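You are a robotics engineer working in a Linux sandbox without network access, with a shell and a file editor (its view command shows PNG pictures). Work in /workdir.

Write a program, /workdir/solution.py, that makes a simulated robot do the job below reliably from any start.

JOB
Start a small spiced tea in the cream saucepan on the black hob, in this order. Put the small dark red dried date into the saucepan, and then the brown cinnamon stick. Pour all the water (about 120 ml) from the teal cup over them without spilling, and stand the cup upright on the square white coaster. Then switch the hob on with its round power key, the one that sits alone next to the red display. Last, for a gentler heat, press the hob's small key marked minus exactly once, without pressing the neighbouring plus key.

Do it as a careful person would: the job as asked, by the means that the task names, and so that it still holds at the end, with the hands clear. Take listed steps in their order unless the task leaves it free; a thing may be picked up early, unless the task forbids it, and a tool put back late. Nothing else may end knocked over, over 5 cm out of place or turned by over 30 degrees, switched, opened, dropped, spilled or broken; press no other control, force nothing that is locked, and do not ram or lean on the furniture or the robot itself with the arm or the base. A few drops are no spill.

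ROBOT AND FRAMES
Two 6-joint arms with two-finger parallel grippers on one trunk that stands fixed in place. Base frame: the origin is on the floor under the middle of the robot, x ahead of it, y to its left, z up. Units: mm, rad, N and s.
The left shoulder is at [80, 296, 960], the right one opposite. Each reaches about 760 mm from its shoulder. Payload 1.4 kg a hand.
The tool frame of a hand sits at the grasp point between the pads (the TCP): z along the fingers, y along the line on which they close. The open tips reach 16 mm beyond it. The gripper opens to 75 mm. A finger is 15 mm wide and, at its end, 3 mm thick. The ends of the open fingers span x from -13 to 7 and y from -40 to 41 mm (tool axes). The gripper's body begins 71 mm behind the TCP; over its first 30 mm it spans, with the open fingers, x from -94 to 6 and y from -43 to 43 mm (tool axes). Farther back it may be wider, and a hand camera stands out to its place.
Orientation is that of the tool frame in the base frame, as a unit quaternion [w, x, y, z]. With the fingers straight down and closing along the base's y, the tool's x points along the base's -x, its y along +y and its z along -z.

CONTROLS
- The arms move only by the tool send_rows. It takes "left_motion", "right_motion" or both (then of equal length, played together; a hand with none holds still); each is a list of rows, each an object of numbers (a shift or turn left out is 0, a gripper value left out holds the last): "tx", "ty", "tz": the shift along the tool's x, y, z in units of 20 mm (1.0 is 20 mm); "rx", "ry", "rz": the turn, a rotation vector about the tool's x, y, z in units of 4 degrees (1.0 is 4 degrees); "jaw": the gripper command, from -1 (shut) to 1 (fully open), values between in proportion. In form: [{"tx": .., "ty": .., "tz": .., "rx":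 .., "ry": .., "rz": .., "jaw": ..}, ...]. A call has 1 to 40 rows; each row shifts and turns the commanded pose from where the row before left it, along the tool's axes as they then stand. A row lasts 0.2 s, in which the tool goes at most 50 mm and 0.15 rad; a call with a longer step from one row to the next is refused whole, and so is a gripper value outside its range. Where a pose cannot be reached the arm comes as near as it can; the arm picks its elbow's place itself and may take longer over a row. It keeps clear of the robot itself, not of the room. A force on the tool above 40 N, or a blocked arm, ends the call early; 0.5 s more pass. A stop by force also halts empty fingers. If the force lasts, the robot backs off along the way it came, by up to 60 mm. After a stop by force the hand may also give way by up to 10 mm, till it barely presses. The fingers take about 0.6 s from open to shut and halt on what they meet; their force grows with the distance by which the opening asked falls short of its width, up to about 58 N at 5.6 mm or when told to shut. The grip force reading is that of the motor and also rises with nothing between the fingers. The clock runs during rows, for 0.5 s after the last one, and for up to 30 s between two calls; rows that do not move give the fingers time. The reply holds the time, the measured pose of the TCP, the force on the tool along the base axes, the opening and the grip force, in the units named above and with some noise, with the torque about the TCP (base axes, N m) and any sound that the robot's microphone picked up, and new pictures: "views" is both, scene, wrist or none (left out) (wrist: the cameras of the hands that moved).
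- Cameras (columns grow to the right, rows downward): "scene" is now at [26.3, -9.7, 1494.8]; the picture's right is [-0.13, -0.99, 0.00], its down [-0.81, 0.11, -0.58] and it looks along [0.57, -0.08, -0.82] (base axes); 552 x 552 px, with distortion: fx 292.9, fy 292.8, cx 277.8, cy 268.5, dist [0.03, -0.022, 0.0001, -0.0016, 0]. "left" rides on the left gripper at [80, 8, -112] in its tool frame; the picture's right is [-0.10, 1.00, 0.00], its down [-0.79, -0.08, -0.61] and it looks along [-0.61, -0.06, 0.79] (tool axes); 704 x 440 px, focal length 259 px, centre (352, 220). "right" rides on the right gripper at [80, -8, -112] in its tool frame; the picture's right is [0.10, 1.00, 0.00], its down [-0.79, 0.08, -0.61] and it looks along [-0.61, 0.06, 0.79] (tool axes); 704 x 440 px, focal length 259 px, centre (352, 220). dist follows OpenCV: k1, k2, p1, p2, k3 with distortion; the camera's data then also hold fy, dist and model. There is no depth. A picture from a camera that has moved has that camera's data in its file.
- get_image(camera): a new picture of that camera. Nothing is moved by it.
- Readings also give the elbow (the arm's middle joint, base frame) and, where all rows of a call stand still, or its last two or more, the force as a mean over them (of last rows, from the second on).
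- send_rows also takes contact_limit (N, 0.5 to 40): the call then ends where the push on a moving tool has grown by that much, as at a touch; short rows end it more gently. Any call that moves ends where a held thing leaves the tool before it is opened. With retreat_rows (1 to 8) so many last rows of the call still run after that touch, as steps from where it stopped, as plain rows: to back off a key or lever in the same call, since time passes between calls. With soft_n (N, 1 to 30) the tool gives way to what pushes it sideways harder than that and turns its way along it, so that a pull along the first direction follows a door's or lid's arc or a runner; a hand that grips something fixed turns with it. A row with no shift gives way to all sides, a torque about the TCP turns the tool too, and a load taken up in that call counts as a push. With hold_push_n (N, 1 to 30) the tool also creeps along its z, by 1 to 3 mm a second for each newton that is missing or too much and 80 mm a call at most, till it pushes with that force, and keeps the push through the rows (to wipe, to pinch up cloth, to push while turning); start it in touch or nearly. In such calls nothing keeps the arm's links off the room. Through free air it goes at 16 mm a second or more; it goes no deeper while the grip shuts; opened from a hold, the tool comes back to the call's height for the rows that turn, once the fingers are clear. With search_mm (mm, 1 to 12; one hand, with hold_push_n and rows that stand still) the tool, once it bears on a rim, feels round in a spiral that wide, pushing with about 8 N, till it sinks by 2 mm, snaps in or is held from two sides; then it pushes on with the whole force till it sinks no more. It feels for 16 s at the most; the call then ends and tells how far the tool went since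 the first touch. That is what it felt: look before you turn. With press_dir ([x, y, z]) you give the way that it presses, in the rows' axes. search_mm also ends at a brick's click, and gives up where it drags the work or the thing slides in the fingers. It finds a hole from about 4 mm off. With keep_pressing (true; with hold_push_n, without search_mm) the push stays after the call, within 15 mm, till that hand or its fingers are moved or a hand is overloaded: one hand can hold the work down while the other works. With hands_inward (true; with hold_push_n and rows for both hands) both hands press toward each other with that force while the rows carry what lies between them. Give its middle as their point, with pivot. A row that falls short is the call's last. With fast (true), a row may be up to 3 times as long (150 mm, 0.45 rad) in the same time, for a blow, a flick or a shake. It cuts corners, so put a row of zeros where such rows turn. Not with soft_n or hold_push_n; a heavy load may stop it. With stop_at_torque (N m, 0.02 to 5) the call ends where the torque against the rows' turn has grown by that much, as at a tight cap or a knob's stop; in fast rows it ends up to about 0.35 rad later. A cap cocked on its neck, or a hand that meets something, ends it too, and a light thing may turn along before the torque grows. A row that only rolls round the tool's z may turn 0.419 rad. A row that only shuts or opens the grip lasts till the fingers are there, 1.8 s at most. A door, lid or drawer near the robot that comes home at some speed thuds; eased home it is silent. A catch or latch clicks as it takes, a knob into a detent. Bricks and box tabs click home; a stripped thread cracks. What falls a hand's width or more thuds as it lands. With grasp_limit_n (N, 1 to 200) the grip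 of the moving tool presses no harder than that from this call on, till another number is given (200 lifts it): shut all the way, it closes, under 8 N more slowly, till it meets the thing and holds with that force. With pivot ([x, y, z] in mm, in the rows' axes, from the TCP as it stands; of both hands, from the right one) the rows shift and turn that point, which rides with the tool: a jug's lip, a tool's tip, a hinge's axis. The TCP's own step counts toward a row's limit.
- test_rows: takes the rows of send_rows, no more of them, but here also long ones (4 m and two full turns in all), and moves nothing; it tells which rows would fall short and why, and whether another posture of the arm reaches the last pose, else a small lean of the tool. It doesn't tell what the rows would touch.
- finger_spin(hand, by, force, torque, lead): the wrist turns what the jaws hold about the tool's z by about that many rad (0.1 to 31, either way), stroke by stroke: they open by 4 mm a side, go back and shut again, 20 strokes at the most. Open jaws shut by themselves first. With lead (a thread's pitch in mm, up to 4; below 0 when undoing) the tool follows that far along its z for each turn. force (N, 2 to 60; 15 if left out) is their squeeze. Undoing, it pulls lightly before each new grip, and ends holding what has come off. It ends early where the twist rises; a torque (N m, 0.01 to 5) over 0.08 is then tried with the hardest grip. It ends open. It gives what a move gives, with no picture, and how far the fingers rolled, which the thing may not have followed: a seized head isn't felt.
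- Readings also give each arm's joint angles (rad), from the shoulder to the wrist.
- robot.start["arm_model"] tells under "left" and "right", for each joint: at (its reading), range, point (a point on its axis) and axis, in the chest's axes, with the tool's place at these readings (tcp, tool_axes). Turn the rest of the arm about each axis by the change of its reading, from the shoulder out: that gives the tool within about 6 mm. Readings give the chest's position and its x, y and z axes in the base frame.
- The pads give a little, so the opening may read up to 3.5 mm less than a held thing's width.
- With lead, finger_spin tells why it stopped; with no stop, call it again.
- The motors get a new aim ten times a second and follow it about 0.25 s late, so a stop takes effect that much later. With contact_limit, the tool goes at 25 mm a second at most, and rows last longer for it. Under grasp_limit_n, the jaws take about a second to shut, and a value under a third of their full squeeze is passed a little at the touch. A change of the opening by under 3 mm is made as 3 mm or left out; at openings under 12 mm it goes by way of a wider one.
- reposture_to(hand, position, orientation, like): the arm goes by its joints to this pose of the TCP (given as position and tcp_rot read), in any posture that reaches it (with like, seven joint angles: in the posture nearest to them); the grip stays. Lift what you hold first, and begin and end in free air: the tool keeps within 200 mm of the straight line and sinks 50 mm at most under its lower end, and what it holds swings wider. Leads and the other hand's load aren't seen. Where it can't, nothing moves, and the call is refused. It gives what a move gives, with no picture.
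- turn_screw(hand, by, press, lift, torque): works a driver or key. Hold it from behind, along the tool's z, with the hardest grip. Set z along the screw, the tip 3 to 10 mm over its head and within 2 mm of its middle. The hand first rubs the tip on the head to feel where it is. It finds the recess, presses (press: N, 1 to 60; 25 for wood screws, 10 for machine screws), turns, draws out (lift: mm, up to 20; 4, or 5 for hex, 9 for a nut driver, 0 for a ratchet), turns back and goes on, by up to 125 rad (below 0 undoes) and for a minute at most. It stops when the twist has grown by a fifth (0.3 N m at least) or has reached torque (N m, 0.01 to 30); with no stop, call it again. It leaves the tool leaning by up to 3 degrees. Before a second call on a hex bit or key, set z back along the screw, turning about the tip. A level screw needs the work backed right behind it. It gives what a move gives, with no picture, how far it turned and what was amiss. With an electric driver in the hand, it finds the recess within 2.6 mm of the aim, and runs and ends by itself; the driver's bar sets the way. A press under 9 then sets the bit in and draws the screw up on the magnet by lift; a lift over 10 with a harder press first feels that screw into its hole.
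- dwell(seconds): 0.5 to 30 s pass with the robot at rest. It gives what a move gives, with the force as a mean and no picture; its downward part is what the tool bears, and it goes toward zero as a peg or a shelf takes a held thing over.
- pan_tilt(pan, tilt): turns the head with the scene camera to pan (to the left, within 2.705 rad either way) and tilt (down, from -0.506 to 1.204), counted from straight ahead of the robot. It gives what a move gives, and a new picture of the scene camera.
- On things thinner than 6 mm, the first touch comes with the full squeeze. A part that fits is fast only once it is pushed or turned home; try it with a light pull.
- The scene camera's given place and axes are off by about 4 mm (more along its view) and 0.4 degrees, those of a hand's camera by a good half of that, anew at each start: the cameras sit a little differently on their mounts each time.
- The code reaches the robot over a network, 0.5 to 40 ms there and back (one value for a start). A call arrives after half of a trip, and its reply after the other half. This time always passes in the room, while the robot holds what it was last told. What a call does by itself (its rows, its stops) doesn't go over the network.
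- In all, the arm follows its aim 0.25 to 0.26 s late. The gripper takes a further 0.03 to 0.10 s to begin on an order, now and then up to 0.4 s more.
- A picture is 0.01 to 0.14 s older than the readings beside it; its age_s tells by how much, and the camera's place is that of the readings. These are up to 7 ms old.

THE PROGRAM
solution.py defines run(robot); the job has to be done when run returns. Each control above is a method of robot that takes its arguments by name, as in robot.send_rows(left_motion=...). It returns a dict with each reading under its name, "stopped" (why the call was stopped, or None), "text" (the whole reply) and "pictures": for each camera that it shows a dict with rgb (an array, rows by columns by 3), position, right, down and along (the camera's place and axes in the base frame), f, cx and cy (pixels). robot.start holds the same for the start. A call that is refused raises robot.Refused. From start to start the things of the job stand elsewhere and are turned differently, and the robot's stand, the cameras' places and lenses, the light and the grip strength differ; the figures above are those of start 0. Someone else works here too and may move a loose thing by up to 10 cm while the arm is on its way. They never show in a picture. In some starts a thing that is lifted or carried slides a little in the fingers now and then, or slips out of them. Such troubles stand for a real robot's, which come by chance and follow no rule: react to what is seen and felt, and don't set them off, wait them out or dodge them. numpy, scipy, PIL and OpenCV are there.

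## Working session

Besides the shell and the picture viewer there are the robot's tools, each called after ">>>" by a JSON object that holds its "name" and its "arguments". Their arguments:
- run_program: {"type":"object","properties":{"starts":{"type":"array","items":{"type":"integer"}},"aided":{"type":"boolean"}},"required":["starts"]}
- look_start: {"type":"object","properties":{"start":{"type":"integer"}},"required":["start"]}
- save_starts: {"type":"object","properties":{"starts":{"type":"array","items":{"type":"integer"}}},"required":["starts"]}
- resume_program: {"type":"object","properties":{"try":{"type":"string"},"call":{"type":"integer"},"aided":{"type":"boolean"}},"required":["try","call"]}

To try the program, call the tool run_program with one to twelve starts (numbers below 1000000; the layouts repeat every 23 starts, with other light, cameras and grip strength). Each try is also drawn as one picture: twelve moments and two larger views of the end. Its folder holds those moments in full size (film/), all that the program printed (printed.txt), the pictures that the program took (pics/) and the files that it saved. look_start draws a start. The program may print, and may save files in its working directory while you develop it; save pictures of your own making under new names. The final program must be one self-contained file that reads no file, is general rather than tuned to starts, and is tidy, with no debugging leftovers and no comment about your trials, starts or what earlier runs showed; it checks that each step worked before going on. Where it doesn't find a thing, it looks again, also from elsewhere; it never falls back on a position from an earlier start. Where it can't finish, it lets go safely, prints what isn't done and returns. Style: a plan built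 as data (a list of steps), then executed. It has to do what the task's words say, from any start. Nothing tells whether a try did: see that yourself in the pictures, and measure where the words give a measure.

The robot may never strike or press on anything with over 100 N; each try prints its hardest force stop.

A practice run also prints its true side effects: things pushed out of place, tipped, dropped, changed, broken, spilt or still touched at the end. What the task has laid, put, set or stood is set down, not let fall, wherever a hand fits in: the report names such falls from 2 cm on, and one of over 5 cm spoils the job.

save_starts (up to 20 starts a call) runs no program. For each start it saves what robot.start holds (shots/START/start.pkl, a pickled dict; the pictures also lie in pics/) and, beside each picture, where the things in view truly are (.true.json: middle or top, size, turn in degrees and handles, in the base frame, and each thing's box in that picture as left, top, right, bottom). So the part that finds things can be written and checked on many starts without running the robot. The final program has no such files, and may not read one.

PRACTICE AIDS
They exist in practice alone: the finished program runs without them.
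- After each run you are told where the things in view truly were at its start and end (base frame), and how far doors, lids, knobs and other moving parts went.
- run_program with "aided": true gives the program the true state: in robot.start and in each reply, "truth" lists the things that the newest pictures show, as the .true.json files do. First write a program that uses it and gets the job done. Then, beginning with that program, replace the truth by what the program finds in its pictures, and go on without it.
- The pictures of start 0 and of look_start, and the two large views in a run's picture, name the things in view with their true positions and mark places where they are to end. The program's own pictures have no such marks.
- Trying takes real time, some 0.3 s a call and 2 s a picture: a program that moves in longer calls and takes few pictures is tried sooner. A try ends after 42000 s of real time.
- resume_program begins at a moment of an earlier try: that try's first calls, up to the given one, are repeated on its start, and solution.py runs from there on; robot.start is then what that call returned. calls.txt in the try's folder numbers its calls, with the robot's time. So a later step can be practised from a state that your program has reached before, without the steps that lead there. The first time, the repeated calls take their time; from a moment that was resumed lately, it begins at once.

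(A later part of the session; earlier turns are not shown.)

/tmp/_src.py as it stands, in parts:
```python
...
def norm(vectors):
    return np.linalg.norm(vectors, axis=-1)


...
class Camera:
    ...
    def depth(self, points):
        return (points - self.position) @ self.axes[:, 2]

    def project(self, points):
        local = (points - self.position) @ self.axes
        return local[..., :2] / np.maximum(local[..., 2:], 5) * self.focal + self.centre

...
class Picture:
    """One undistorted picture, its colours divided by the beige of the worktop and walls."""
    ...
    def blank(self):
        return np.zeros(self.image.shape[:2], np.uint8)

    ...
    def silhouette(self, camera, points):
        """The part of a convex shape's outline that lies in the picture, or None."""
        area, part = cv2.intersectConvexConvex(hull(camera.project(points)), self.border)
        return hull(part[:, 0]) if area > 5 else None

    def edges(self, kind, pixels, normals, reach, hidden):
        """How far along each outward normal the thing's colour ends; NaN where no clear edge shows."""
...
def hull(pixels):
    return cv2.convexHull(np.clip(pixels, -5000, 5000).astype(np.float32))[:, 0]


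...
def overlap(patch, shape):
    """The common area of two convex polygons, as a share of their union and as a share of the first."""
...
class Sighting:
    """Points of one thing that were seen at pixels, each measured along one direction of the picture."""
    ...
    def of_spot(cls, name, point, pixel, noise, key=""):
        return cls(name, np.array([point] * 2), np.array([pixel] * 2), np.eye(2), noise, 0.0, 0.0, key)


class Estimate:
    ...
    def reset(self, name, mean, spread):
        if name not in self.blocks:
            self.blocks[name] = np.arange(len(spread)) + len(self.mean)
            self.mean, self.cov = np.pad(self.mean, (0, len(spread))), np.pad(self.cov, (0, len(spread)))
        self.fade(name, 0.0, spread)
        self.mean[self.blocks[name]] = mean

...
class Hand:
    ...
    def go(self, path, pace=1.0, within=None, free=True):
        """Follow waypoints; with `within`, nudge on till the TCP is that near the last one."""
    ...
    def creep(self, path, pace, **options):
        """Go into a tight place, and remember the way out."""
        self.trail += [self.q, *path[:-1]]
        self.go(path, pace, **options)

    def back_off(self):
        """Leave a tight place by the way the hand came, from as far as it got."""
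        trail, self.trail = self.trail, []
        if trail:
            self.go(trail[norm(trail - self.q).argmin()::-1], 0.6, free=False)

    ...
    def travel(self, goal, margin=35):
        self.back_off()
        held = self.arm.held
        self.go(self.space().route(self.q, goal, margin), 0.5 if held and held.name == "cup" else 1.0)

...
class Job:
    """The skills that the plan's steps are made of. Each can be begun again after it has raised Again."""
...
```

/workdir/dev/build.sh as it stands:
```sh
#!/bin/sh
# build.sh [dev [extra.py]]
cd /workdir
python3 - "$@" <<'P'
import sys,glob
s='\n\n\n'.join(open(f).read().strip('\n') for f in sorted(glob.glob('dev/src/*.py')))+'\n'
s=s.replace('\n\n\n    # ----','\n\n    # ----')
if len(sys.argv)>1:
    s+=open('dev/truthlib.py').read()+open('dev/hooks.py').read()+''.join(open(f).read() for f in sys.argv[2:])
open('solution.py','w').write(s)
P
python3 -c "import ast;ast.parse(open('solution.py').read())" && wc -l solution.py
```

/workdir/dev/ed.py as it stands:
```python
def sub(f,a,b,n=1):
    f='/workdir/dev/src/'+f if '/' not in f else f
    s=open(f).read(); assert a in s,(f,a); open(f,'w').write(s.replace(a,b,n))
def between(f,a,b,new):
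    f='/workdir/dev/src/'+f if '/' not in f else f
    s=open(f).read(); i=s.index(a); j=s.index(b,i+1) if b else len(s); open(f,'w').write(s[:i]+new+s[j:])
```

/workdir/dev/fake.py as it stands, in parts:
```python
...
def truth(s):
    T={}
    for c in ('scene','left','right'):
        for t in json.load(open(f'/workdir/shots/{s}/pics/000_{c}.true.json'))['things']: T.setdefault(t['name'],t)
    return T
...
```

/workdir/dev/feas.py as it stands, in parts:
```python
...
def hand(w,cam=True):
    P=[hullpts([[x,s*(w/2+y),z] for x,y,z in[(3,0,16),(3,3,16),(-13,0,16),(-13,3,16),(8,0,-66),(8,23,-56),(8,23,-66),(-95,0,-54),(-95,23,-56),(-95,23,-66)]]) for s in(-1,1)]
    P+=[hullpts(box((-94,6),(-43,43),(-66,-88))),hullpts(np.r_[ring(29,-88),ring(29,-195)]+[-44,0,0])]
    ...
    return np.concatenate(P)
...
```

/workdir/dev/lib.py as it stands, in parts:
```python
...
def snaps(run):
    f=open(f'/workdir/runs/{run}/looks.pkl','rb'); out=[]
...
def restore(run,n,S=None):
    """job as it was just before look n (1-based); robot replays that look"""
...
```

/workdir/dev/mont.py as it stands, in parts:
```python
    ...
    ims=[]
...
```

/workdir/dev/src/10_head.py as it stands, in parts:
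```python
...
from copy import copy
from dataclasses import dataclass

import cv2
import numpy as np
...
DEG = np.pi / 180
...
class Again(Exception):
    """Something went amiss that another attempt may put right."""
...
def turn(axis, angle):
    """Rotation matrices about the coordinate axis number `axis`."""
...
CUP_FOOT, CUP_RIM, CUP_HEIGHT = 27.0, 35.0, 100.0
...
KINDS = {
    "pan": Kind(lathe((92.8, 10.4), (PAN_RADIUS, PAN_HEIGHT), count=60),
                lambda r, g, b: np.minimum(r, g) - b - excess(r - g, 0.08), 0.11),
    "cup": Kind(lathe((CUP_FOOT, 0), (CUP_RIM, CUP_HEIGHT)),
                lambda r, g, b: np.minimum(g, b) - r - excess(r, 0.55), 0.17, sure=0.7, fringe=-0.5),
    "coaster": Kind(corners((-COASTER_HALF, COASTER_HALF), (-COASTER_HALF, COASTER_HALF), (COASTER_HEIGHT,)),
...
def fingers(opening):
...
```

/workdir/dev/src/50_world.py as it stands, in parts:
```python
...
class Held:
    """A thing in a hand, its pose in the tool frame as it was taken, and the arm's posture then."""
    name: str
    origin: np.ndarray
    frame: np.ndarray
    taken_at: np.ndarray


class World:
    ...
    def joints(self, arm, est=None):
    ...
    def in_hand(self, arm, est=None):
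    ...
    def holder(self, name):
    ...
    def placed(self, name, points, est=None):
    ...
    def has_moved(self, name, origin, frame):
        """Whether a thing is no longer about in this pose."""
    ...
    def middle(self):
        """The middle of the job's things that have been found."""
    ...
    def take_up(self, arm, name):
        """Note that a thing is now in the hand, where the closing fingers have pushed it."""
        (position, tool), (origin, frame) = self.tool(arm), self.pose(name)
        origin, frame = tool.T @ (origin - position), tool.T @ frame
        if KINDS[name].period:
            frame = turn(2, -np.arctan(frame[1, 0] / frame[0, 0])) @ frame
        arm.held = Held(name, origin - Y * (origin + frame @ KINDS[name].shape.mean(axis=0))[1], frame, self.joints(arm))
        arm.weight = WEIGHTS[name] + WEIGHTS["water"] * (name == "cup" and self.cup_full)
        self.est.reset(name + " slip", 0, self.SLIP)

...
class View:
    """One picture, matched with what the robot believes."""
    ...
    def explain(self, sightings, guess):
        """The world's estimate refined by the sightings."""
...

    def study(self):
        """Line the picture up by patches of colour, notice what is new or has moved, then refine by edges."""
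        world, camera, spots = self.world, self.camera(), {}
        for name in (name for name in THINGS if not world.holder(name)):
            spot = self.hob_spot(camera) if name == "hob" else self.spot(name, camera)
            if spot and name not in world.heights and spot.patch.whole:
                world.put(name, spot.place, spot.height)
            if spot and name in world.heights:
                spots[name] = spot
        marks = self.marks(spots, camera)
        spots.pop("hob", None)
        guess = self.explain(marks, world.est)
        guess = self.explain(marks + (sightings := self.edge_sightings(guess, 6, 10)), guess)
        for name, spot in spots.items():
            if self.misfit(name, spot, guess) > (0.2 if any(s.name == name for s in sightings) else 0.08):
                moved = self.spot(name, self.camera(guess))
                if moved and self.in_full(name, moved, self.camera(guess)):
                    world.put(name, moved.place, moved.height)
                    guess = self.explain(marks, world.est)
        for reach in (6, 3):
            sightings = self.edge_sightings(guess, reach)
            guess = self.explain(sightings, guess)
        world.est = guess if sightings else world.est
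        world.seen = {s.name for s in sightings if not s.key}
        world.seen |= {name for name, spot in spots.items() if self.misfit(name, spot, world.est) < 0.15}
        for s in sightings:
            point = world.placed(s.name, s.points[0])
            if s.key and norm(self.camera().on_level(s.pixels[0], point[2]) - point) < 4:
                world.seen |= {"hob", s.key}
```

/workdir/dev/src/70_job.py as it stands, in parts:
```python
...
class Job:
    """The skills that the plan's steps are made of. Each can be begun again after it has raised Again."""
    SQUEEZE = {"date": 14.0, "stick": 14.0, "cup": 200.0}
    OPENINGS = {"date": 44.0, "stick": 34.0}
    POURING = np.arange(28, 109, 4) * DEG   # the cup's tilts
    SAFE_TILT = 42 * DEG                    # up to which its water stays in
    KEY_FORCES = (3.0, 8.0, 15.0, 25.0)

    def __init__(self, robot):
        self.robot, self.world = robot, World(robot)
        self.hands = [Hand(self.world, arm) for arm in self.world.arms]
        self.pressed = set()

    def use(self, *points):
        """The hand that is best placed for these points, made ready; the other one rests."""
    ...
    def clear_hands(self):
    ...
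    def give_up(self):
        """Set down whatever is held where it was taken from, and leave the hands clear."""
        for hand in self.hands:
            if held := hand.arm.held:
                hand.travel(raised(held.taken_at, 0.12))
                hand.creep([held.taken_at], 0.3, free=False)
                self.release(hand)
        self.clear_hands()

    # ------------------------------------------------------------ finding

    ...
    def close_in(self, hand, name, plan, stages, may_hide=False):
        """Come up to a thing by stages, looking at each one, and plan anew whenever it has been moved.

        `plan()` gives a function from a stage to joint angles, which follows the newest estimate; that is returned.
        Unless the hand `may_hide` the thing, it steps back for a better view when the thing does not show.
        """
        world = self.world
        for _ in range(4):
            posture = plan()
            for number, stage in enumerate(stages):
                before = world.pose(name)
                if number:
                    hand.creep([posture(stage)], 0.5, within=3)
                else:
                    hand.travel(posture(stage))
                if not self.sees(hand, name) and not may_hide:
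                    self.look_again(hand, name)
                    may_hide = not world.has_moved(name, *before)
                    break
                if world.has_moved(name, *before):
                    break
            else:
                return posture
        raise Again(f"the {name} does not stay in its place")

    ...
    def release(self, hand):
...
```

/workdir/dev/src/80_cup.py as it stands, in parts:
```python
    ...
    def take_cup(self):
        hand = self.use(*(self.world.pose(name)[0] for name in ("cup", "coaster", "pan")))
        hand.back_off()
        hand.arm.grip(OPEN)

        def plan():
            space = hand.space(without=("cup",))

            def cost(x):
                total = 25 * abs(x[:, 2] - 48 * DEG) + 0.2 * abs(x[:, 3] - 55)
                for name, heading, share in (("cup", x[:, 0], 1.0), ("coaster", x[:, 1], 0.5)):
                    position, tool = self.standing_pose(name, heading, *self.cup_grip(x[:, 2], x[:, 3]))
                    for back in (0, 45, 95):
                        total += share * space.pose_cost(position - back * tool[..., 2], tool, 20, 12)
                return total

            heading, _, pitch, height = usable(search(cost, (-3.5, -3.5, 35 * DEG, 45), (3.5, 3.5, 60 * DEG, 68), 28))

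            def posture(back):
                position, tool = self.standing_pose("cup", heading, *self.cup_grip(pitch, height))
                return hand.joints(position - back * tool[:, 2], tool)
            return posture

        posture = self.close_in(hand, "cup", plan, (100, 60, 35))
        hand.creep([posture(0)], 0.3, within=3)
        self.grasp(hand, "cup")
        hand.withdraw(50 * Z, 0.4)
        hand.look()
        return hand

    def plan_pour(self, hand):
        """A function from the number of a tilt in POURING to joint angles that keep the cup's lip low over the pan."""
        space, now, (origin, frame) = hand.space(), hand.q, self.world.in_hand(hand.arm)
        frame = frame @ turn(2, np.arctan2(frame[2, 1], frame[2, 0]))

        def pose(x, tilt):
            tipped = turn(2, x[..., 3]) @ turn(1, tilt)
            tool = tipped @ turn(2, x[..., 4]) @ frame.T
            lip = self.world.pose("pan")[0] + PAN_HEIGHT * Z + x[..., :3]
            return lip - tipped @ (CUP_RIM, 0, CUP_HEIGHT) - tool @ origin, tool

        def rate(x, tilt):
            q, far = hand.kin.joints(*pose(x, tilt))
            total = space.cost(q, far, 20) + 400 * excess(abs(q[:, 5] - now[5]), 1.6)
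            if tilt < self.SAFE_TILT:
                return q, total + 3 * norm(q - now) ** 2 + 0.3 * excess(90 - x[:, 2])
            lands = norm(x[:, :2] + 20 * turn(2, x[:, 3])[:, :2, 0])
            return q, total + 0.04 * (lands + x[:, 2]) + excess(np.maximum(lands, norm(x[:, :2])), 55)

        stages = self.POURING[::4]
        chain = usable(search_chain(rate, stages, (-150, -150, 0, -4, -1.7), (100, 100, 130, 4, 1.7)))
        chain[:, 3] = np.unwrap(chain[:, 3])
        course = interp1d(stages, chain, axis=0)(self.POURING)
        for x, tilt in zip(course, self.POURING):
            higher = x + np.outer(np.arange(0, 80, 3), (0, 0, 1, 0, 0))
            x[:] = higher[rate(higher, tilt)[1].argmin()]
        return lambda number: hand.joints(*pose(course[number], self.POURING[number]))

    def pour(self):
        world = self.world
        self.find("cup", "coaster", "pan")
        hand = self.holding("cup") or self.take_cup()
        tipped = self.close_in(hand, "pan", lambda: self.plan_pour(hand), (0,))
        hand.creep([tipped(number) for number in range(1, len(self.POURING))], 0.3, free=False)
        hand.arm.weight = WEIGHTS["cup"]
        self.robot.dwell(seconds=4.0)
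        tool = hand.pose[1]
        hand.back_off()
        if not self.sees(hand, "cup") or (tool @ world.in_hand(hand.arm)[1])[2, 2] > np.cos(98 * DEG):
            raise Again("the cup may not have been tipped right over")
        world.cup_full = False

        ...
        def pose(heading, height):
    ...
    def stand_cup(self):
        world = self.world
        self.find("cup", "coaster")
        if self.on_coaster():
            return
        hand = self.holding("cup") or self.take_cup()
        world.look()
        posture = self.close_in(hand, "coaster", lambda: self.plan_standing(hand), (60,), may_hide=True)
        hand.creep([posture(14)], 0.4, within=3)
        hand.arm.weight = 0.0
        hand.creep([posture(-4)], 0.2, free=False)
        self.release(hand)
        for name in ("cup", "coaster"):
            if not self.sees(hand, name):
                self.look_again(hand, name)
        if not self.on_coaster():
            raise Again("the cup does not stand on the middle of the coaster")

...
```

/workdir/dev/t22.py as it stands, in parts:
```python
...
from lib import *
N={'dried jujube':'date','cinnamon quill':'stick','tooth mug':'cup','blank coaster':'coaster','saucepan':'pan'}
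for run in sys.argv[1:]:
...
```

```bash
cd /workdir; grep -n "pour\|take_cup\|cup true" runs/020_start50/log.txt | cut -c1-260 | head -60; cd dev; python3 t22.py ../runs/020_start* 2>&1 | tail -20
```

```text
97:  118.4 l grip<take_cup<pour 2 {'grasp_limit_n': 200} [674 -27 997] w74.8 g0 F [ 7 -5  0] 
98:    search plan<close_in<take_cup cost 0.0 [ 0.93  1.13  0.84 55.  ] 1.0s
110:  131.7 l go<creep<take_cup 5  [532 176 792] w74.8 g0 F [-1  0  2] 
112:  133.4 l grip<grasp<take_cup 2 {'grasp_limit_n': 200.0} [532 176 791] w62.8 g54 F [-3  2  2] 
113:  134.9 l go<withdraw<take_cup 5  [531 177 837] w64.9 g54 F [ 0 -1 -5] 
115:      cup true [532.0, 172.0, 814.0] tilt 1 est [531. 173. 833.] tilt 1
116:LOOK20 l look<take_cup<pour z-0.9 dat? -2,1/3 sti? 1,0/0 coa -4,0/-0 pan -4,1 hob? -2,1/0 shift [-0.8 -0.2 -0.6]  cup slip [0 0 0 0 0 0]
117:    chain plan_pour<close_in<pour cost 14.3 [[-81.1, 88.1, 90.5, 2.0, -1.4], [-6.4, -22.3, 52.0, 1.6, -1.3], [1.1, -19.8, 29.3, 1.6, -0.7]] 1.8s
121:      cup true [637.0, 28.0, 911.0] tilt 28 est [632.  37. 929.] tilt 29
123:  153.3 l go<creep<pour 40  [691 -69 933] w64.4 g54 F [ 3 -2  1] 
124:  158.2 l go<creep<pour 22  [693 -51 964] w64.2 g54 F [ 2 -2  0] 
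126:  171.3 l go<back_off<pour 40  [633  45 939] w64.2 g54 F [ 6 -4 -1] 
128:      cup true [637.0, 31.0, 916.0] tilt 28 est [633.  41. 934.] tilt 29
129:LOOK22 l look<sees<pour z-0.8 dat? -3,1/4 sti? -10,22/-7 coa? -5,0/-0 pan -4,2 hob? -2,1/0 shift [-0.3 -0.9  0.1]  cup slip [0 0 0 0 0 0]
130:      cup true [637.0, 31.0, 916.0] tilt 28 est [633.  41. 934.] tilt 29
131:LOOK23 s sees<pour<carry_out z-0.9 dat? -3,1/4 sti? -10,22/-7 coa -5,1/-0 pan -4,2 hob -2,1/0   cup slip [0 0 0 0 0 0]
132:      cup true [637.0, 31.0, 916.0] tilt 28 est [633.  42. 933.] tilt 29
134:    chain plan_pour<close_in<pour cost 13.4 [[-71.9, 78.4, 90.4, 1.9, -1.3], [-6.4, -21.7, 52.4, 1.5, -1.3], [1.8, -20.0, 29.0, 1.7, -0.7]] 1.8s
137:      cup true [639.0, 23.0, 916.0] tilt 28 est [638.  31. 934.] tilt 28
139:  186.4 l go<creep<pour 40  [688 -70 924] w64.2 g54 F [-6  3  1] 
140:  191.3 l go<creep<pour 22  [693 -51 949] w64.2 g54 F [10 -4  0] 
142:  204.4 l go<back_off<pour 40  [639  36 940] w64.2 g54 F [ 8 -6 -1] 
144:      cup true [641.0, 21.0, 916.0] tilt 28 est [642.  32. 933.] tilt 28
145:LOOK26 l look<sees<pour z-1.1 dat? -3,1/4 sti? -10,22/-7 coa? -5,1/-0 pan -4,2 hob? -2,1/0 shift [-0.2 -0.5 -0.6]  cup slip [2 2 1 0 1 1]
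146:      cup true [641.0, 21.0, 916.0] tilt 28 est [642.  32. 933.] tilt 28
152:      cup true [322.0, 168.0, 829.0] tilt 1 est [322. 172. 848.] tilt 0
154:      cup true [322.0, 168.0, 829.0] tilt 1 est [322. 172. 847.] tilt 0
../runs/020_start40 []
../runs/020_start41 []
../runs/020_start48 []
../runs/020_start50 []
../runs/020_start57 []
../runs/020_start62 []
```

```bash
cd /workdir; sed -n 118,132p runs/020_start50/log.txt | cut -c1-230; python3 dev/mont.py view/m.jpg 2 1 runs/020_start50/v21.jpg runs/020_start50/v22.jpg runs/020_start50/v23.jpg runs/020_start50/v26.jpg
```

```text
    search route<travel<close_in cost 2.0 [ 0.53  0.78  1.13  0.56  2.27 -1.97] 1.7s
  143.9 l go<travel<close_in 20  [632  40 935] w64.6 g54 F [ 2 -2 -1] 
      at [631  39 932] off [ 0.  -2.7  3. ] 0.7deg gap 23/134 q [ 0.6   0.93  1.02  0.55  2.03 -1.87]
      cup true [637.0, 28.0, 911.0] tilt 28 est [632.  37. 929.] tilt 29
LOOK21 l look<sees<close_in z-0.8 dat? -3,2/3 sti? 0,0/0 coa? -4,0/-0 pan -4,1 hob? -2,1/0 shift [-0.4 -0.8 -0.4]  cup slip [0 0 0 0 0 0]
  153.3 l go<creep<pour 40  [691 -69 933] w64.4 g54 F [ 3 -2  1] 
  158.2 l go<creep<pour 22  [693 -51 964] w64.2 g54 F [ 2 -2  0] 
      at [694 -52 956] off [ 2.6  0.4 14.3] 1.9deg gap 32/156 q [ 0.41  1.12  0.81 -0.07  0.94 -0.87]
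  171.3 l go<back_off<pour 40  [633  45 939] w64.2 g54 F [ 6 -4 -1] 
      at [632  43 936] off [1.2 4.9 4.8] 0.6deg gap 25/138 q [ 0.59  0.91  1.04  0.54  2.02 -1.88]
      cup true [637.0, 31.0, 916.0] tilt 28 est [633.  41. 934.] tilt 29
LOOK22 l look<sees<pour z-0.8 dat? -3,1/4 sti? -10,22/-7 coa? -5,0/-0 pan -4,2 hob? -2,1/0 shift [-0.3 -0.9  0.1]  cup slip [0 0 0 0 0 0]
      cup true [637.0, 31.0, 916.0] tilt 28 est [633.  41. 934.] tilt 29
LOOK23 s sees<pour<carry_out z-0.9 dat? -3,1/4 sti? -10,22/-7 coa -5,1/-0 pan -4,2 hob -2,1/0   cup slip [0 0 0 0 0 0]
      cup true [637.0, 31.0, 916.0] tilt 28 est [633.  42. 933.] tilt 29
```

View /workdir/view/m.jpg

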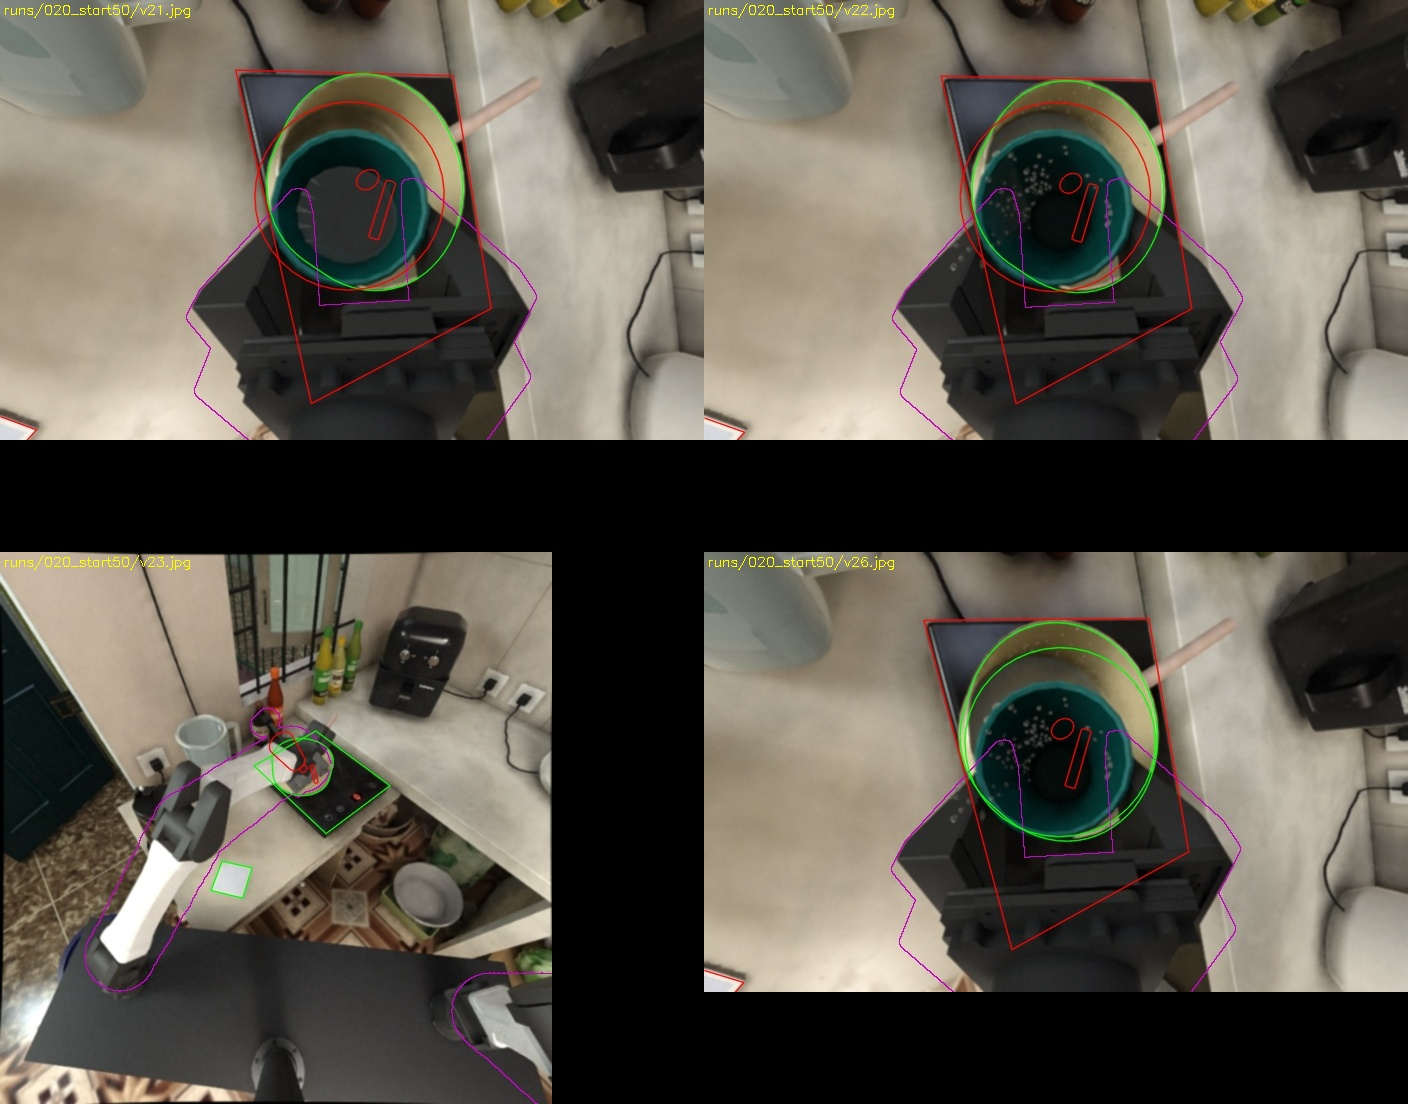

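```bash
cd /workdir; sed -n '108,116p;146,170p' runs/020_start50/log.txt | cut -c1-230; grep -h "cup true" runs/0{17,19,20}_*/log.txt | python3 -c "
import sys,re,numpy as np
for l in sys.stdin:
    v=list(map(float,re.findall(r'-?\d+\.?\d*',l)))
    d=np.array(v[:3])-v[4:7]
    if np.linalg.norm(d)>7: print(d,v[3],v[7])
"; python3 dev/mont.py view/m.jpg 2 1 runs/020_start50/v19.jpg runs/020_start50/v20.jpg runs/020_start50/v28.jpg runs/020_start57/v20.jpg
```

```text
      at [519 152 822] off [-0.6 -0.8  2.5] 0.3deg gap 6/60 q [ 0.61  0.93  1.42  0.76  2.29 -1.62]
LOOK19 l look<sees<close_in z-1.3 dat? -2,1/3 sti? 1,0/0 cup -3,2 coa -4,0/-0 pan? -3,1 hob? -2,0/0 shift [-0.1 -0.2  0.1] 
  131.7 l go<creep<take_cup 5  [532 176 792] w74.8 g0 F [-1  0  2] 
      at [533 171 793] off [-1.  -0.5 -1. ] 0.3deg gap 5/31 q [ 0.56  0.98  1.45  0.63  2.29 -1.69]
  133.4 l grip<grasp<take_cup 2 {'grasp_limit_n': 200.0} [532 176 791] w62.8 g54 F [-3  2  2] 
  134.9 l go<withdraw<take_cup 5  [531 177 837] w64.9 g54 F [ 0 -1 -5] 
      at [531 173 836] off [-1.5  1.9 -4.9] 0.6deg gap 60/45 q [ 0.55  0.88  1.44  0.75  2.28 -1.7 ]
      cup true [532.0, 172.0, 814.0] tilt 1 est [531. 173. 833.] tilt 1
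LOOK20 l look<take_cup<pour z-0.9 dat? -2,1/3 sti? 1,0/0 coa -4,0/-0 pan -4,1 hob? -2,1/0 shift [-0.8 -0.2 -0.6]  cup slip [0 0 0 0 0 0]
      cup true [641.0, 21.0, 916.0] tilt 28 est [642.  32. 933.] tilt 28
LOOK27 s stand_cup<carry_out<run z-1.1 dat? -3,1/4 sti? -10,22/-7 coa -4,1/-0 pan -4,2 hob -2,1/0   cup slip [2 2 1 0 1 1]
    search plan_standing<close_in<stand_cup cost 7.5 [0.62] 0.2s
    search route<travel<close_in cost 4.3 [ 0.73  0.76  1.02  0.75  2.23 -1.53] 1.9s
  214.5 l go<travel<close_in 28  [315 171 848] w64.2 g54 F [ 2 -3 -2] 
      at [319 170 850] off [-1.   3.8 -5.3] 0.5deg gap 50/58 q [ 0.91  0.57  1.96  1.    2.18 -0.94]
      cup true [322.0, 168.0, 829.0] tilt 1 est [322. 172. 848.] tilt 0
LOOK28 l look<sees<close_in z-1.1 dat? -3,1/4 sti? -10,22/-7 coa? -4,1/-0 pan? -4,2 hob? -2,1/0 shift [0. 0. 0.]  cup slip [2 2 1 0 1 1]
      cup true [322.0, 168.0, 829.0] tilt 1 est [322. 172. 847.] tilt 0
LOOK29 s sees<close_in<stand_cup z-1.4 dat -2,2/5 sti -8,16/-20 coa? -4,2/-0 pan -4,2 hob -2,2/0   cup slip [2 2 1 0 1 1]
  217.8 l go<creep<stand_cup 5  [316 166 814] w64.2 g54 F [1 2 3] 
  218.8 l go<creep<stand_cup 2  [317 168 813] w64.2 g54 F [-2  1  6] 
  219.7 l go<creep<stand_cup 2  [317 167 813] w64.2 g55 F [-2  2  7] 
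      at [321 167 815] off [0.7 0.4 5.5] 1.5deg gap 49/23 q [ 0.92  0.69  1.96  0.9   2.19 -0.94]
  221.0 l go<creep<stand_cup 4  [318 169 810] w63.9 g54 F [-2  2 14] 
      at [322 168 812] off [ 2.4  1.8 21.1] 5.1deg gap 45/19 q [ 0.93  0.73  1.95  0.91  2.24 -0.93]
  222.2 l grip<release<stand_cup 2 {'grasp_limit_n': 200} [315 163 782] w75.0 g0 F [-1 -1  1] 
  224.5 l go<withdraw<release 9  [287 103 845] w75.0 g0 F [ 1  0 -2] 
      at [292 103 847] off [-0.3 -2.3 -9.5] 0.4deg gap 21/85 q [ 1.09  0.72  1.73  1.18  2.12 -0.77]
LOOK30 l look<sees<stand_cup z-1.2 dat? -2,2/5 sti? -8,16/-20 cup -3,2 coa -4,2/1 pan? -4,2 hob? -2,2/0 shift [-0.2 -0.9 -0.2] 
LOOK31 l look<sees<stand_cup z-1.1 dat? -2,2/5 sti? -8,16/-20 cup -3,2 coa -4,1/1 pan? -4,2 hob? -2,2/0 shift [-0.  -0.2  0.1] 
    search route<travel<rest cost 10.7 [ 0.58  0.37  1.53  0.57  1.97 -0.19] 1.6s
    search route<travel<rest cost 11.7  2.1s
  238.5 l go<travel<rest 40  [ 180  558 1130] w75.0 g0 F [1 2 2] 
  239.6 l go<travel<rest 3  [ 162  545 1117] w75.0 g0 F [3 2 4] 
[0. 6. 5.] 1.0 1.0
[4. 7. 4.] 1.0 1.0
[  1.  -1. -19.] 1.0 1.0
[  5.  -9. -18.] 28.0 29.0
[  4. -10. -18.] 28.0 29.0
[  4. -10. -18.] 28.0 29.0
[  4. -11. -17.] 28.0 29.0
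[  1.  -8. -18.] 28.0 28.0
[ -1. -11. -17.] 28.0 28.0
[ -1. -11. -17.] 28.0 28.0
[  0.  -4. -19.] 1.0 0.0
[  0.  -4. -18.] 1.0 0.0
```

View /workdir/view/m.jpg

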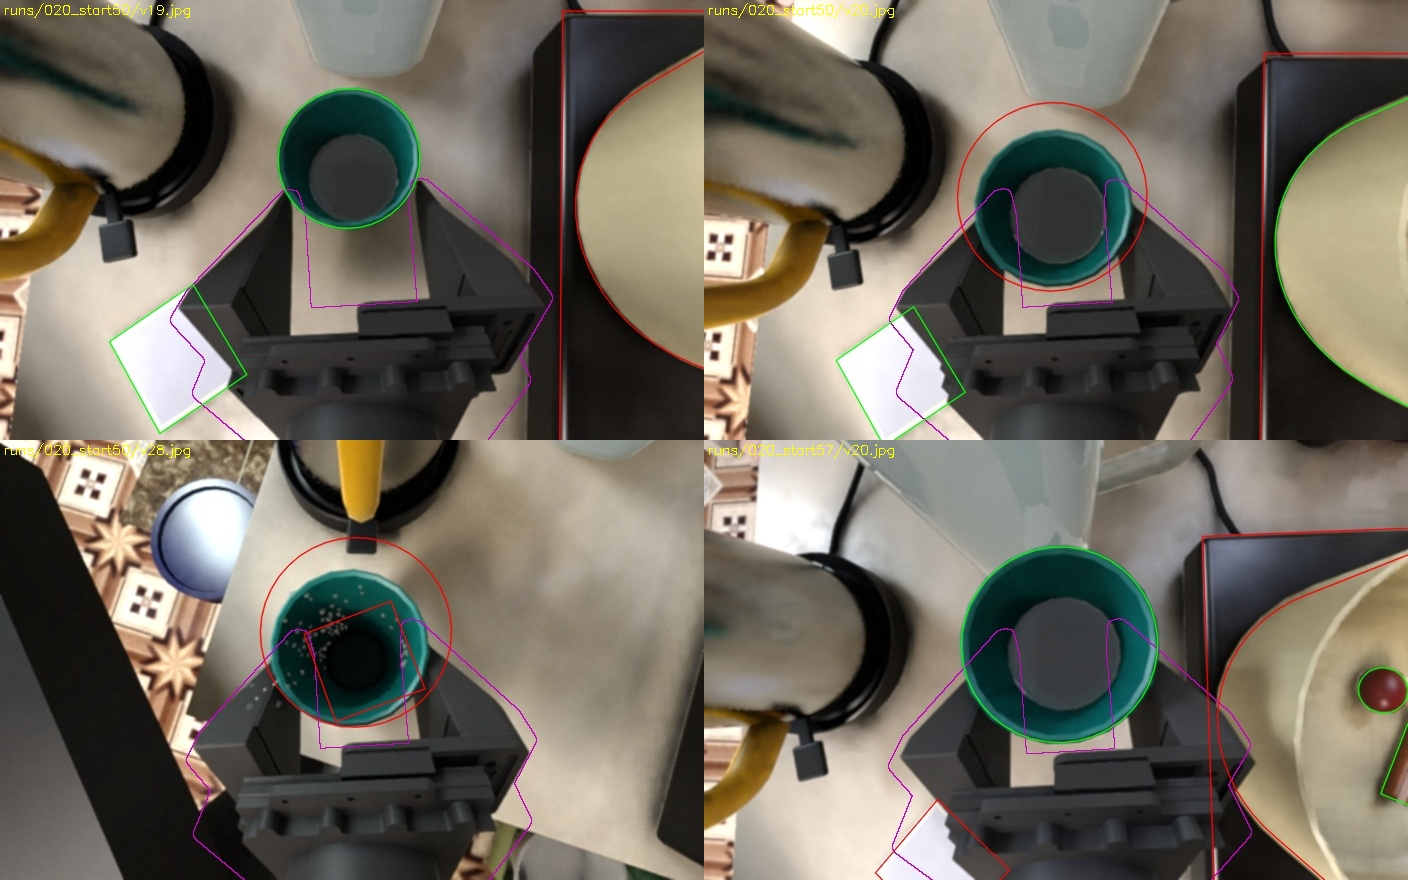

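```bash
cd /workdir; cat dev/ed.py dev/lib.py | head -80; cat > /tmp/e.py <<'P'
import sys; sys.path.insert(0,'/workdir/dev')
from ed import *
P
cp -r dev/src /tmp/src_before_slide
```

```text
def sub(f,a,b,n=1):
    f='/workdir/dev/src/'+f if '/' not in f else f
    s=open(f).read(); assert a in s,(f,a); open(f,'w').write(s.replace(a,b,n))
def between(f,a,b,new):
    f='/workdir/dev/src/'+f if '/' not in f else f
    s=open(f).read(); i=s.index(a); j=s.index(b,i+1) if b else len(s); open(f,'w').write(s[:i]+new+s[j:])
import sys,json,pickle,time,types,glob,os,numpy as np
open('/tmp/_src.py','w').write('\n\n\n'.join(open(f).read().strip('\n') for f in sorted(glob.glob('/workdir/dev/src/*.py')))+'\n')
exec(compile(open('/tmp/_src.py').read(),'/tmp/_src.py','exec'),globals())
exec(open('/workdir/dev/truthlib.py').read())
class Replay:
    def __init__(s,start): s.start=start; s.reply=start
    def send_rows(s,**k): return s.reply
def overlay(view,scale=1):
    w=view.world; im=np.ascontiguousarray(np.clip(view.picture.image*[170,160,142],0,255).astype(np.uint8)[...,::-1]); cam=view.camera()
    im[view.robot_mask>0]=im[view.robot_mask>0]//2+np.uint8([60,0,60])
    im=cv2.resize(im,None,fx=scale,fy=scale,interpolation=cv2.INTER_CUBIC); f=lambda p:np.round(((p+.5)*scale-.5)*8).astype(np.int32)
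    for n in w.heights:
        P=w.placed(n,KINDS[n].shape if n in KINDS else corners((-145,145),(-175,175),(48,)))
        if cam.depth(P).min()>10: cv2.polylines(im,[f(hull(cam.project(P)))],True,(0,255,0) if n in w.seen else (0,0,255),1,cv2.LINE_AA,3)
    for s in view.edge_sightings(w.est,3):
        for p in s.pixels: cv2.circle(im,f(p).tolist(),10,(255,0,255),-1,cv2.LINE_AA,3)
    return im

def snaps(run):
    f=open(f'/workdir/runs/{run}/looks.pkl','rb'); out=[]
    while True:
        try: out.append(pickle.load(f))
        except EOFError: return out
def restore(run,n,S=None):
    """job as it was just before look n (1-based); robot replays that look"""
    s=(S or snaps(run))[n-1]; rob=Replay(pickle.load(open(f'/workdir/runs/{run}/start.pkl','rb'))); job=Job(rob); w=job.world
    w.est.mean,w.est.cov,w.est.blocks=(s['est'][0].copy(),s['est'][1].copy(),dict(s['est'][2])); w.heights=dict(s['heights'])
    for a,d in zip(w.arms,s['arms']):
        a.q,a.way,a.seen_at=d['q'],d['way'],d['seen_at']; a.goal=a.aim=a.q; a.held=d['held'] and Held(**d['held']); a.opening=s['reply'][a.name+'_gripper_width']
    r=dict(s['reply']); r['pictures']={k:dict(p,rgb=cv2.imdecode(p['rgb'],1)) for k,p in r['pictures'].items()}; rob.reply=r
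    job.arm=next((a for a in w.arms if a.name==s['arm']),None); job.truth={t['name']:t for t in r.get('truth',[])}
    return job

def ideal(start):
    """a job whose world is the truth of a saved start, with no arm errors"""
    st=pickle.load(open(f'/workdir/shots/{start}/start.pkl','rb')); job=Job(Replay(st)); w=job.world; T={}
    for f in glob.glob(f'/workdir/shots/{start}/**/*.true.json',recursive=True):
        d=json.load(open(f)); T.update({t['name']:t for t in (d if isinstance(d,list) else d['things'])})
    w.est.reset('level',740,[1]); P=true_places(T); job.P=P
    for a in w.arms:
        for part in w.ARM_ERRORS: w.est.mean[w.est.blocks[a.name+' '+part]]=0
    for n in THINGS:
        if n in P: w.put(n,P[n],48.0 if n=='pan' else 0.0)
    return job
```

```bash
cd /workdir; cat > /tmp/e.py <<'P'
import sys; sys.path.insert(0,'/workdir/dev')
from ed import *
sub('50_world.py','''    """A thing in a hand, its pose in the tool frame as it was taken, and the arm's posture then."""
    name: str
    origin: np.ndarray
    frame: np.ndarray
    taken_at: np.ndarray
''','''    """A thing in a hand, its pose in the tool frame, and the pose from which it was taken up."""
    name: str
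    origin: np.ndarray
    frame: np.ndarray
    taken_from: tuple
''')
sub('50_world.py','''        arm.held = Held(name, origin - Y * (origin + frame @ KINDS[name].shape.mean(axis=0))[1], frame, self.joints(arm))
''','''        origin -= Y * (origin + frame @ KINDS[name].shape.mean(axis=0))[1]
        arm.held = Held(name, origin, frame, (position + tool @ origin, tool @ frame))
''')
sub('50_world.py','''    def study(self):
        """Line the picture up by patches of colour, notice what is new or has moved, then refine by edges."""
        world, camera, spots = self.world, self.camera(), {}
''','''    def follow_cup(self):
        """Notice when the cup in this hand has slid along its axis or swivelled between the fingers."""
        world, arm, kind, camera = self.world, self.arm, KINDS["cup"], self.camera()
        (position, tool), (origin, frame) = world.tool(arm), world.in_hand(arm)
        patches = sorted(self.picture.patches(kind, self.picture.blank()), key=lambda patch: -patch.size)[:3]

        def slipped(slide, swivel):
            return turn(1, swivel) @ (origin - slide * frame[:, 2]), turn(1, swivel) @ frame

        def fit(slip):
            foot, axes = slipped(*slip)
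            shape = self.picture.silhouette(camera, position + (foot + kind.shape @ axes.T) @ tool.T)
            return max((overlap(patch.outline, shape)[0] for patch in patches), default=0) - 0.2 * abs(slip[1])

        best = max(product(np.arange(-20, 48, 2), np.arange(-24, 25, 3) * DEG), key=fit)
        if fit(best) > max(0.85, fit((0, 0)) + 0.08):
            arm.held = Held("cup", *slipped(*best), arm.held.taken_from)
            world.est.reset("cup slip", 0, world.SLIP)

    def study(self):
        """Line the picture up by patches of colour, notice what is new or has moved, then refine by edges."""
        world, camera, spots = self.world, self.camera(), {}
        if self.arm and self.arm is world.holder("cup"):
            self.follow_cup()
''')
sub('10_head.py','from dataclasses import dataclass\n','from dataclasses import dataclass\nfrom itertools import product\n')
between('70_job.py','''            if held := hand.arm.held:''','''        self.clear_hands()

    # ---''','''            if hand.arm.held:
                self.put_back(hand)
''')
sub('70_job.py','''Come up to a thing by stages, looking at each one, and plan anew whenever it has been moved.''','''Come up to a thing by stages, looking at each one; plan anew when it has been moved or the load has slid.''')
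sub('70_job.py','''            posture = plan()
''','''            posture, load = plan(), hand.arm.held
''')
sub('70_job.py','''                if world.has_moved(name, *before):
                    break
            else:''','''                if world.has_moved(name, *before) or hand.arm.held is not load:
                    break
            else:''')
sub('70_job.py','''        hand.back_off()

    # ------------------------------------------------------------ date''','''        hand.back_off()

    def set_down(self, hand, posture):
        """Lower what a hand holds till it bears, and let go. `posture` gives the joint angles for a height."""
        hand.creep([posture(14)], 0.4, within=3)
        hand.arm.weight = 0.0
        hand.creep([posture(-4)], 0.2, free=False)
        self.release(hand)

    def put_back(self, hand):
        """Set down what a hand holds where it was taken from."""
        (foot, axes), (origin, frame) = hand.arm.held.taken_from, self.world.in_hand(hand.arm)
        tool = axes @ frame.T

        def posture(height):
            return hand.joints(foot + height * Z - tool @ origin, tool)

        hand.travel(posture(45))
        self.set_down(hand, posture)

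    # ------------------------------------------------------------ date''')
sub('80_cup.py','''        hand.creep([posture(14)], 0.4, within=3)
        hand.arm.weight = 0.0
        hand.creep([posture(-4)], 0.2, free=False)
        self.release(hand)
''','''        self.set_down(hand, posture)
''')
sub('80_cup.py','''    def plan_pour(self, hand):''','''    def check_cup_grip(self, hand):
        """Put the cup back, to be taken anew, if it has slid so far that the fingers are at its rim."""
        origin, frame = self.world.in_hand(hand.arm)
        if -origin @ frame[:, 2] > self.HIGHEST_GRIP:
            self.put_back(hand)
            raise Again("the cup has slid too far in the fingers")

    def plan_pour(self, hand):''')
sub('80_cup.py','''        tipped = self.close_in(hand, "pan", lambda: self.plan_pour(hand), (0,))
''','''        self.check_cup_grip(hand)
        tipped = self.close_in(hand, "pan", lambda: self.plan_pour(hand), (0,))
        self.check_cup_grip(hand)
''')
sub('70_job.py','''    KEY_FORCES =''','''    HIGHEST_GRIP = 78.0                     # over its foot, for pouring
    KEY_FORCES =''')
sub('/workdir/dev/lib.py',"Held(**d['held'])","Held(*d['held'].values())")
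P
python3 /tmp/e.py; cd dev; cat > t25.py <<'P'
"""held-cup looks: fit of the patch before and after follow_cup"""
from lib import *
for run in sys.argv[1:]:
    run=os.path.basename(run); S=snaps(run); out=[]
    for n,s in enumerate(S,1):
        if s['arm'] and any(d['held'] and d['held']['name']=='cup' for d in s['arms']):
            job=restore(run,n,S); w=job.world; a=job.arm; held=a.held
            if not held: continue
            v=View(w,Picture(job.robot.reply['pictures'][a.name]),a)
            def fit():
                sh=v.picture.silhouette(v.camera(),w.placed('cup',KINDS['cup'].shape)); return max(overlap(p.outline,sh)[0] for p in v.picture.patches(KINDS['cup'],v.picture.blank()))
            f0=fit(); t=time.process_time(); v.study(); o,F=w.pose('cup'); c=job.truth.get('tooth mug')
            e=(o+F[:,2]*50-c['centre']).round().astype(int) if c else None
            out.append('%d: %.2f>%.2f%s%s %s'%(n,f0,fit(),' SLID' if a.held is not held else '','' if 'cup' in w.seen else ' UNSEEN',e))
    print(run,' | '.join(out))
P
python3 t25.py ../runs/020_* ../runs/019_* ../runs/017_*
```

```text
020_start40 20: 0.98>0.99 [-1  1 -1] | 21: 0.96>0.98 [-1  1  1] | 22: 0.98>0.98 [-2  1 -1] | 24: 0.94>0.98 [-2  1  0]
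020_start41 20: 0.98>0.99 [-1 -2 -2] | 21: 0.97>0.99 [ 0  0 -1] | 23: 0.97>0.99 [-2 -2 -1] | 25: 0.97>0.99 [-3 -1 -3]
020_start48 20: 0.96>0.98 [-2  2 -3] | 21: 0.95>0.97 [ 0  4 -3] | 23: 0.96>0.97 [-1  1 -3] | 25: 0.97>0.98 [-1  0 -2]
020_start50 20: 0.68>0.98 SLID [-1  2 -2] | 21: 0.70>0.98 SLID [-1  2  0] | 22: 0.69>0.98 SLID [-1  2  0] | 25: 0.69>0.98 SLID [-2  0 -1] | 26: 0.67>0.68 [ 1 11 17] | 28: 0.68>0.68 UNSEEN [ 0  4 19]
020_start57 20: 0.94>0.98 [-1  2 -2] | 21: 0.96>0.98 [ 1  2 -1] | 23: 0.97>0.98 [ 0  1 -1] | 25: 0.94>0.98 [-3  0 -3]
020_start62 21: 0.96>0.99 [-4 -3 -3] | 22: 0.97>0.98 [-3 -3 -3] | 23: 0.97>0.98 [-3 -3 -3] | 25: 0.97>0.99 [-3 -3 -3]
019_start15 20: 0.93>0.99 [ 0 -3 -2] | 21: 0.97>0.98 [-1 -4 -3] | 22: 0.98>0.99 [-1 -4 -2] | 24: 0.97>0.99 [-1 -3 -2]
019_start18 20: 0.94>0.98 [-3  4 -1] | 21: 0.96>0.98 [-1  4 -3] | 22: 0.95>0.97 [-2  3 -5] | 24: 0.96>0.98 [-3  2 -3]
019_start19 20: 0.96>0.99 [1 2 0] | 21: 0.98>0.99 [1 4 0] | 22: 0.96>0.98 [1 3 1] | 24: 0.98>0.98 [ 1  1 -2]
019_start20 20: 0.96>0.99 [-1 -1 -4] | 21: 0.98>0.99 [-2  1 -4] | 22: 0.98>0.99 [-2  0 -3] | 24: 0.95>0.99 [-2  0 -5]
019_start21 20: 0.97>0.99 [ 0  1 -2] | 21: 0.90>0.95 [ 1  1 -4] | 23: 0.94>0.97 [ 2  1 -2] | 25: 0.97>0.98 [ 0 -1 -1]
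019_start25 20: 0.96>0.98 [ 0  2 -3] | 21: 0.96>0.99 [ 0  1 -2] | 22: 0.98>0.98 [ 1  3 -3] | 24: 0.97>0.99 [ 1  0 -5]
019_start26 23: 0.98>0.99 [ 0  0 -1] | 24: 0.97>0.99 [ 0  1 -1] | 25: 0.98>0.99 [ 1  2 -1] | 27: 0.99>0.98 [ 0 -1 -1]
019_start39 21: 0.94>0.99 [ 1 -3 -4] | 22: 0.95>0.99 [ 3 -3 -1] | 23: 0.97>0.99 [ 1 -4 -2] | 25: 0.98>0.98 [ 1 -6 -4]
017_start11 23: 0.96>0.98 [ 1 -1 -2] | 24: 0.97>0.99 [ 2 -2 -2] | 25: 0.89>0.96 [ 1 -4 -4] | 27: 0.97>0.97 [-3 -3 -4] | 37: 0.98>0.99 [-1 -3 -4] | 39: 0.98>0.99 [-1 -3 -3]
017_start12 20: 0.99>0.99 [0 0 2] | 21: 0.98>0.98 [ 1 -1  2] | 22: 0.98>0.99 [ 0 -1  2] | 24: 0.96>0.99 [ 1  1 -1]
017_start13 20: 0.95>0.99 [ 1  0 -1] | 21: 0.96>0.99 [1 2 0] | 23: 0.98>0.99 [ 0  2 -1] | 25: 0.94>0.98 [ 0  1 -4]
017_start14 20: 0.98>0.99 [-1 -1 -4] | 21: 0.98>0.99 [ 0 -1 -2] | 22: 0.98>0.98 [ 0 -1 -3] | 24: 0.98>0.99 [-1 -2 -4]
017_start8 20: 0.98>0.98 [-2  3  0] | 21: 0.93>0.98 [-2  2  1] | 22: 0.97>0.98 [-3  2  0] | 24: 0.98>0.99 [-3  1  0]
017_start9 23: 0.97>0.99 [ 2  1 -3] | 24: 0.95>0.98 [ 3  2 -3] | 26: 0.98>0.98 [ 2  0 -3] | 28: 0.94>0.99 [ 2  1 -3]
```

```bash
cd /workdir/dev; cat > /tmp/t.py <<'P'
import sys; sys.path.insert(0,'/workdir/dev')
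from lib import *
run='020_start50'; S=snaps(run)
for n in (20,22,26,28):
    job=restore(run,n,S); w=job.world; a=job.arm; v=View(w,Picture(job.robot.reply['pictures'][a.name]),a)
    kind,camera=KINDS['cup'],v.camera(); (position,tool),(origin,frame)=w.tool(a),w.in_hand(a)
    patches=sorted(v.picture.patches(kind,v.picture.blank()),key=lambda p:-p.size)[:3]
    def fit(s):
        foot,axes=turn(1,s[1])@(origin-s[0]*frame[:,2]),turn(1,s[1])@frame
        sh=v.picture.silhouette(camera,position+(foot+kind.shape@axes.T)@tool.T)
        return max(overlap(p.outline,sh)[0] for p in patches)
    b=max(product(np.arange(-20,48,2),np.arange(-24,25,3)*DEG),key=fit); print(n,b[0],b[1]/DEG,fit(b),[p.size for p in patches],w.est['cup slip'])
P
python3 /tmp/t.py
```

```text
20 22 6.0 0.9507740092605255 [np.float64(138.16475672182108)] [0. 0. 0. 0. 0. 0.]
22 18 6.0 0.9160678406198732 [np.float64(139.37359864766353)] [0. 0. 0. 0. 0. 0.]
26 20 14.999999999999998 0.8668862013523666 [np.float64(139.45070813731996), np.float64(139.45070813731996), np.float64(2.6457513110645907)] [ 1.64424278  1.65619401  0.93898909  0.01026281 -0.01281798  0.01556129]
28 22 12.0 0.8741798617480178 [np.float64(138.78580619069083), np.float64(138.78040207464454), np.float64(3.0)] [1.88279354 1.68589893 1.37828535 0.00582341 0.01299514 0.02514887]
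```

```bash
cd /workdir; cat > /tmp/e.py <<'P'
import sys; sys.path.insert(0,'/workdir/dev')
from ed import *
between('50_world.py','    def follow_cup(self):','    def study(self):','''    def follow_cup(self):
        """Notice when the cup in this hand has slid: its rim is as round as ever, but smaller or elsewhere."""
        world, arm, kind, camera = self.world, self.arm, KINDS["cup"], self.camera()
        expected, rim = hull(camera.project(world.placed("cup", kind.shape))), CUP_HEIGHT * Z
        for patch in self.picture.patches(kind, self.picture.blank()):
            scale, at = np.sqrt(cv2.contourArea(expected)) / patch.size, middle(patch.outline)
            likeness, _ = overlap(patch.outline, hull(at + (expected - middle(expected)) / scale))
            if 0.3 < overlap(patch.outline, expected)[0] < 0.86 and likeness > 0.9:
                (origin, frame), slide = world.in_hand(arm), camera.depth(world.placed("cup", rim)) * (scale - 1)
                arm.held = Held("cup", origin - slide * frame[:, 2], frame, arm.held.taken_from)
                world.est.reset("cup slip", 0, world.SLIP)
                world.est = self.explain([Sighting.of_spot("cup", rim, at, 2.0)], world.est)
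                return

''')
sub('10_head.py','from itertools import product\n','')
sub('/workdir/dev/t25.py',"UNSEEN',e))","UNSEEN',e)+(' tilt %.0f/%s'%(np.degrees(np.arccos(F[2,2])),c.get('tilt')) if c else ''))")
P
python3 /tmp/e.py; cd dev; python3 t25.py ../runs/020_start50 ../runs/017_start11 ../runs/019_start21
```

```text
020_start50 20: 0.68>0.98 SLID [-2  1 -1] tilt 1/1 | 21: 0.70>0.98 SLID [-1  1  1] tilt 29/28 | 22: 0.69>0.98 SLID [0 2 0] tilt 30/28 | 25: 0.69>0.98 SLID [-1  0  0] tilt 29/28 | 26: 0.67>0.98 SLID [0 3 0] tilt 29/28 | 28: 0.68>0.97 SLID [-3  3 -2] tilt 2/1
017_start11 23: 0.96>0.98 [ 1 -1 -2] tilt 0/0 | 24: 0.97>0.99 [ 2 -2 -2] tilt 28/28 | 25: 0.89>0.96 [ 1 -4 -4] tilt 28/28 | 27: 0.97>0.97 [-3 -3 -4] tilt 2/4 | 37: 0.98>0.99 [-1 -3 -4] tilt 1/1 | 39: 0.98>0.99 [-1 -3 -3] tilt 1/0
019_start21 20: 0.97>0.99 [ 0  1 -2] tilt 1/1 | 21: 0.90>0.95 [ 1  1 -4] tilt 28/28 | 23: 0.94>0.97 [ 2  1 -2] tilt 28/28 | 25: 0.97>0.98 [ 0 -1 -1] tilt 1/1
```

```bash
cd /workdir; cat > dev/x_regrip.py <<'P'
Job.HIGHEST_GRIP=68.0
P
dev/build.sh dev dev/x_regrip.py
```

```text
1884 solution.py
```

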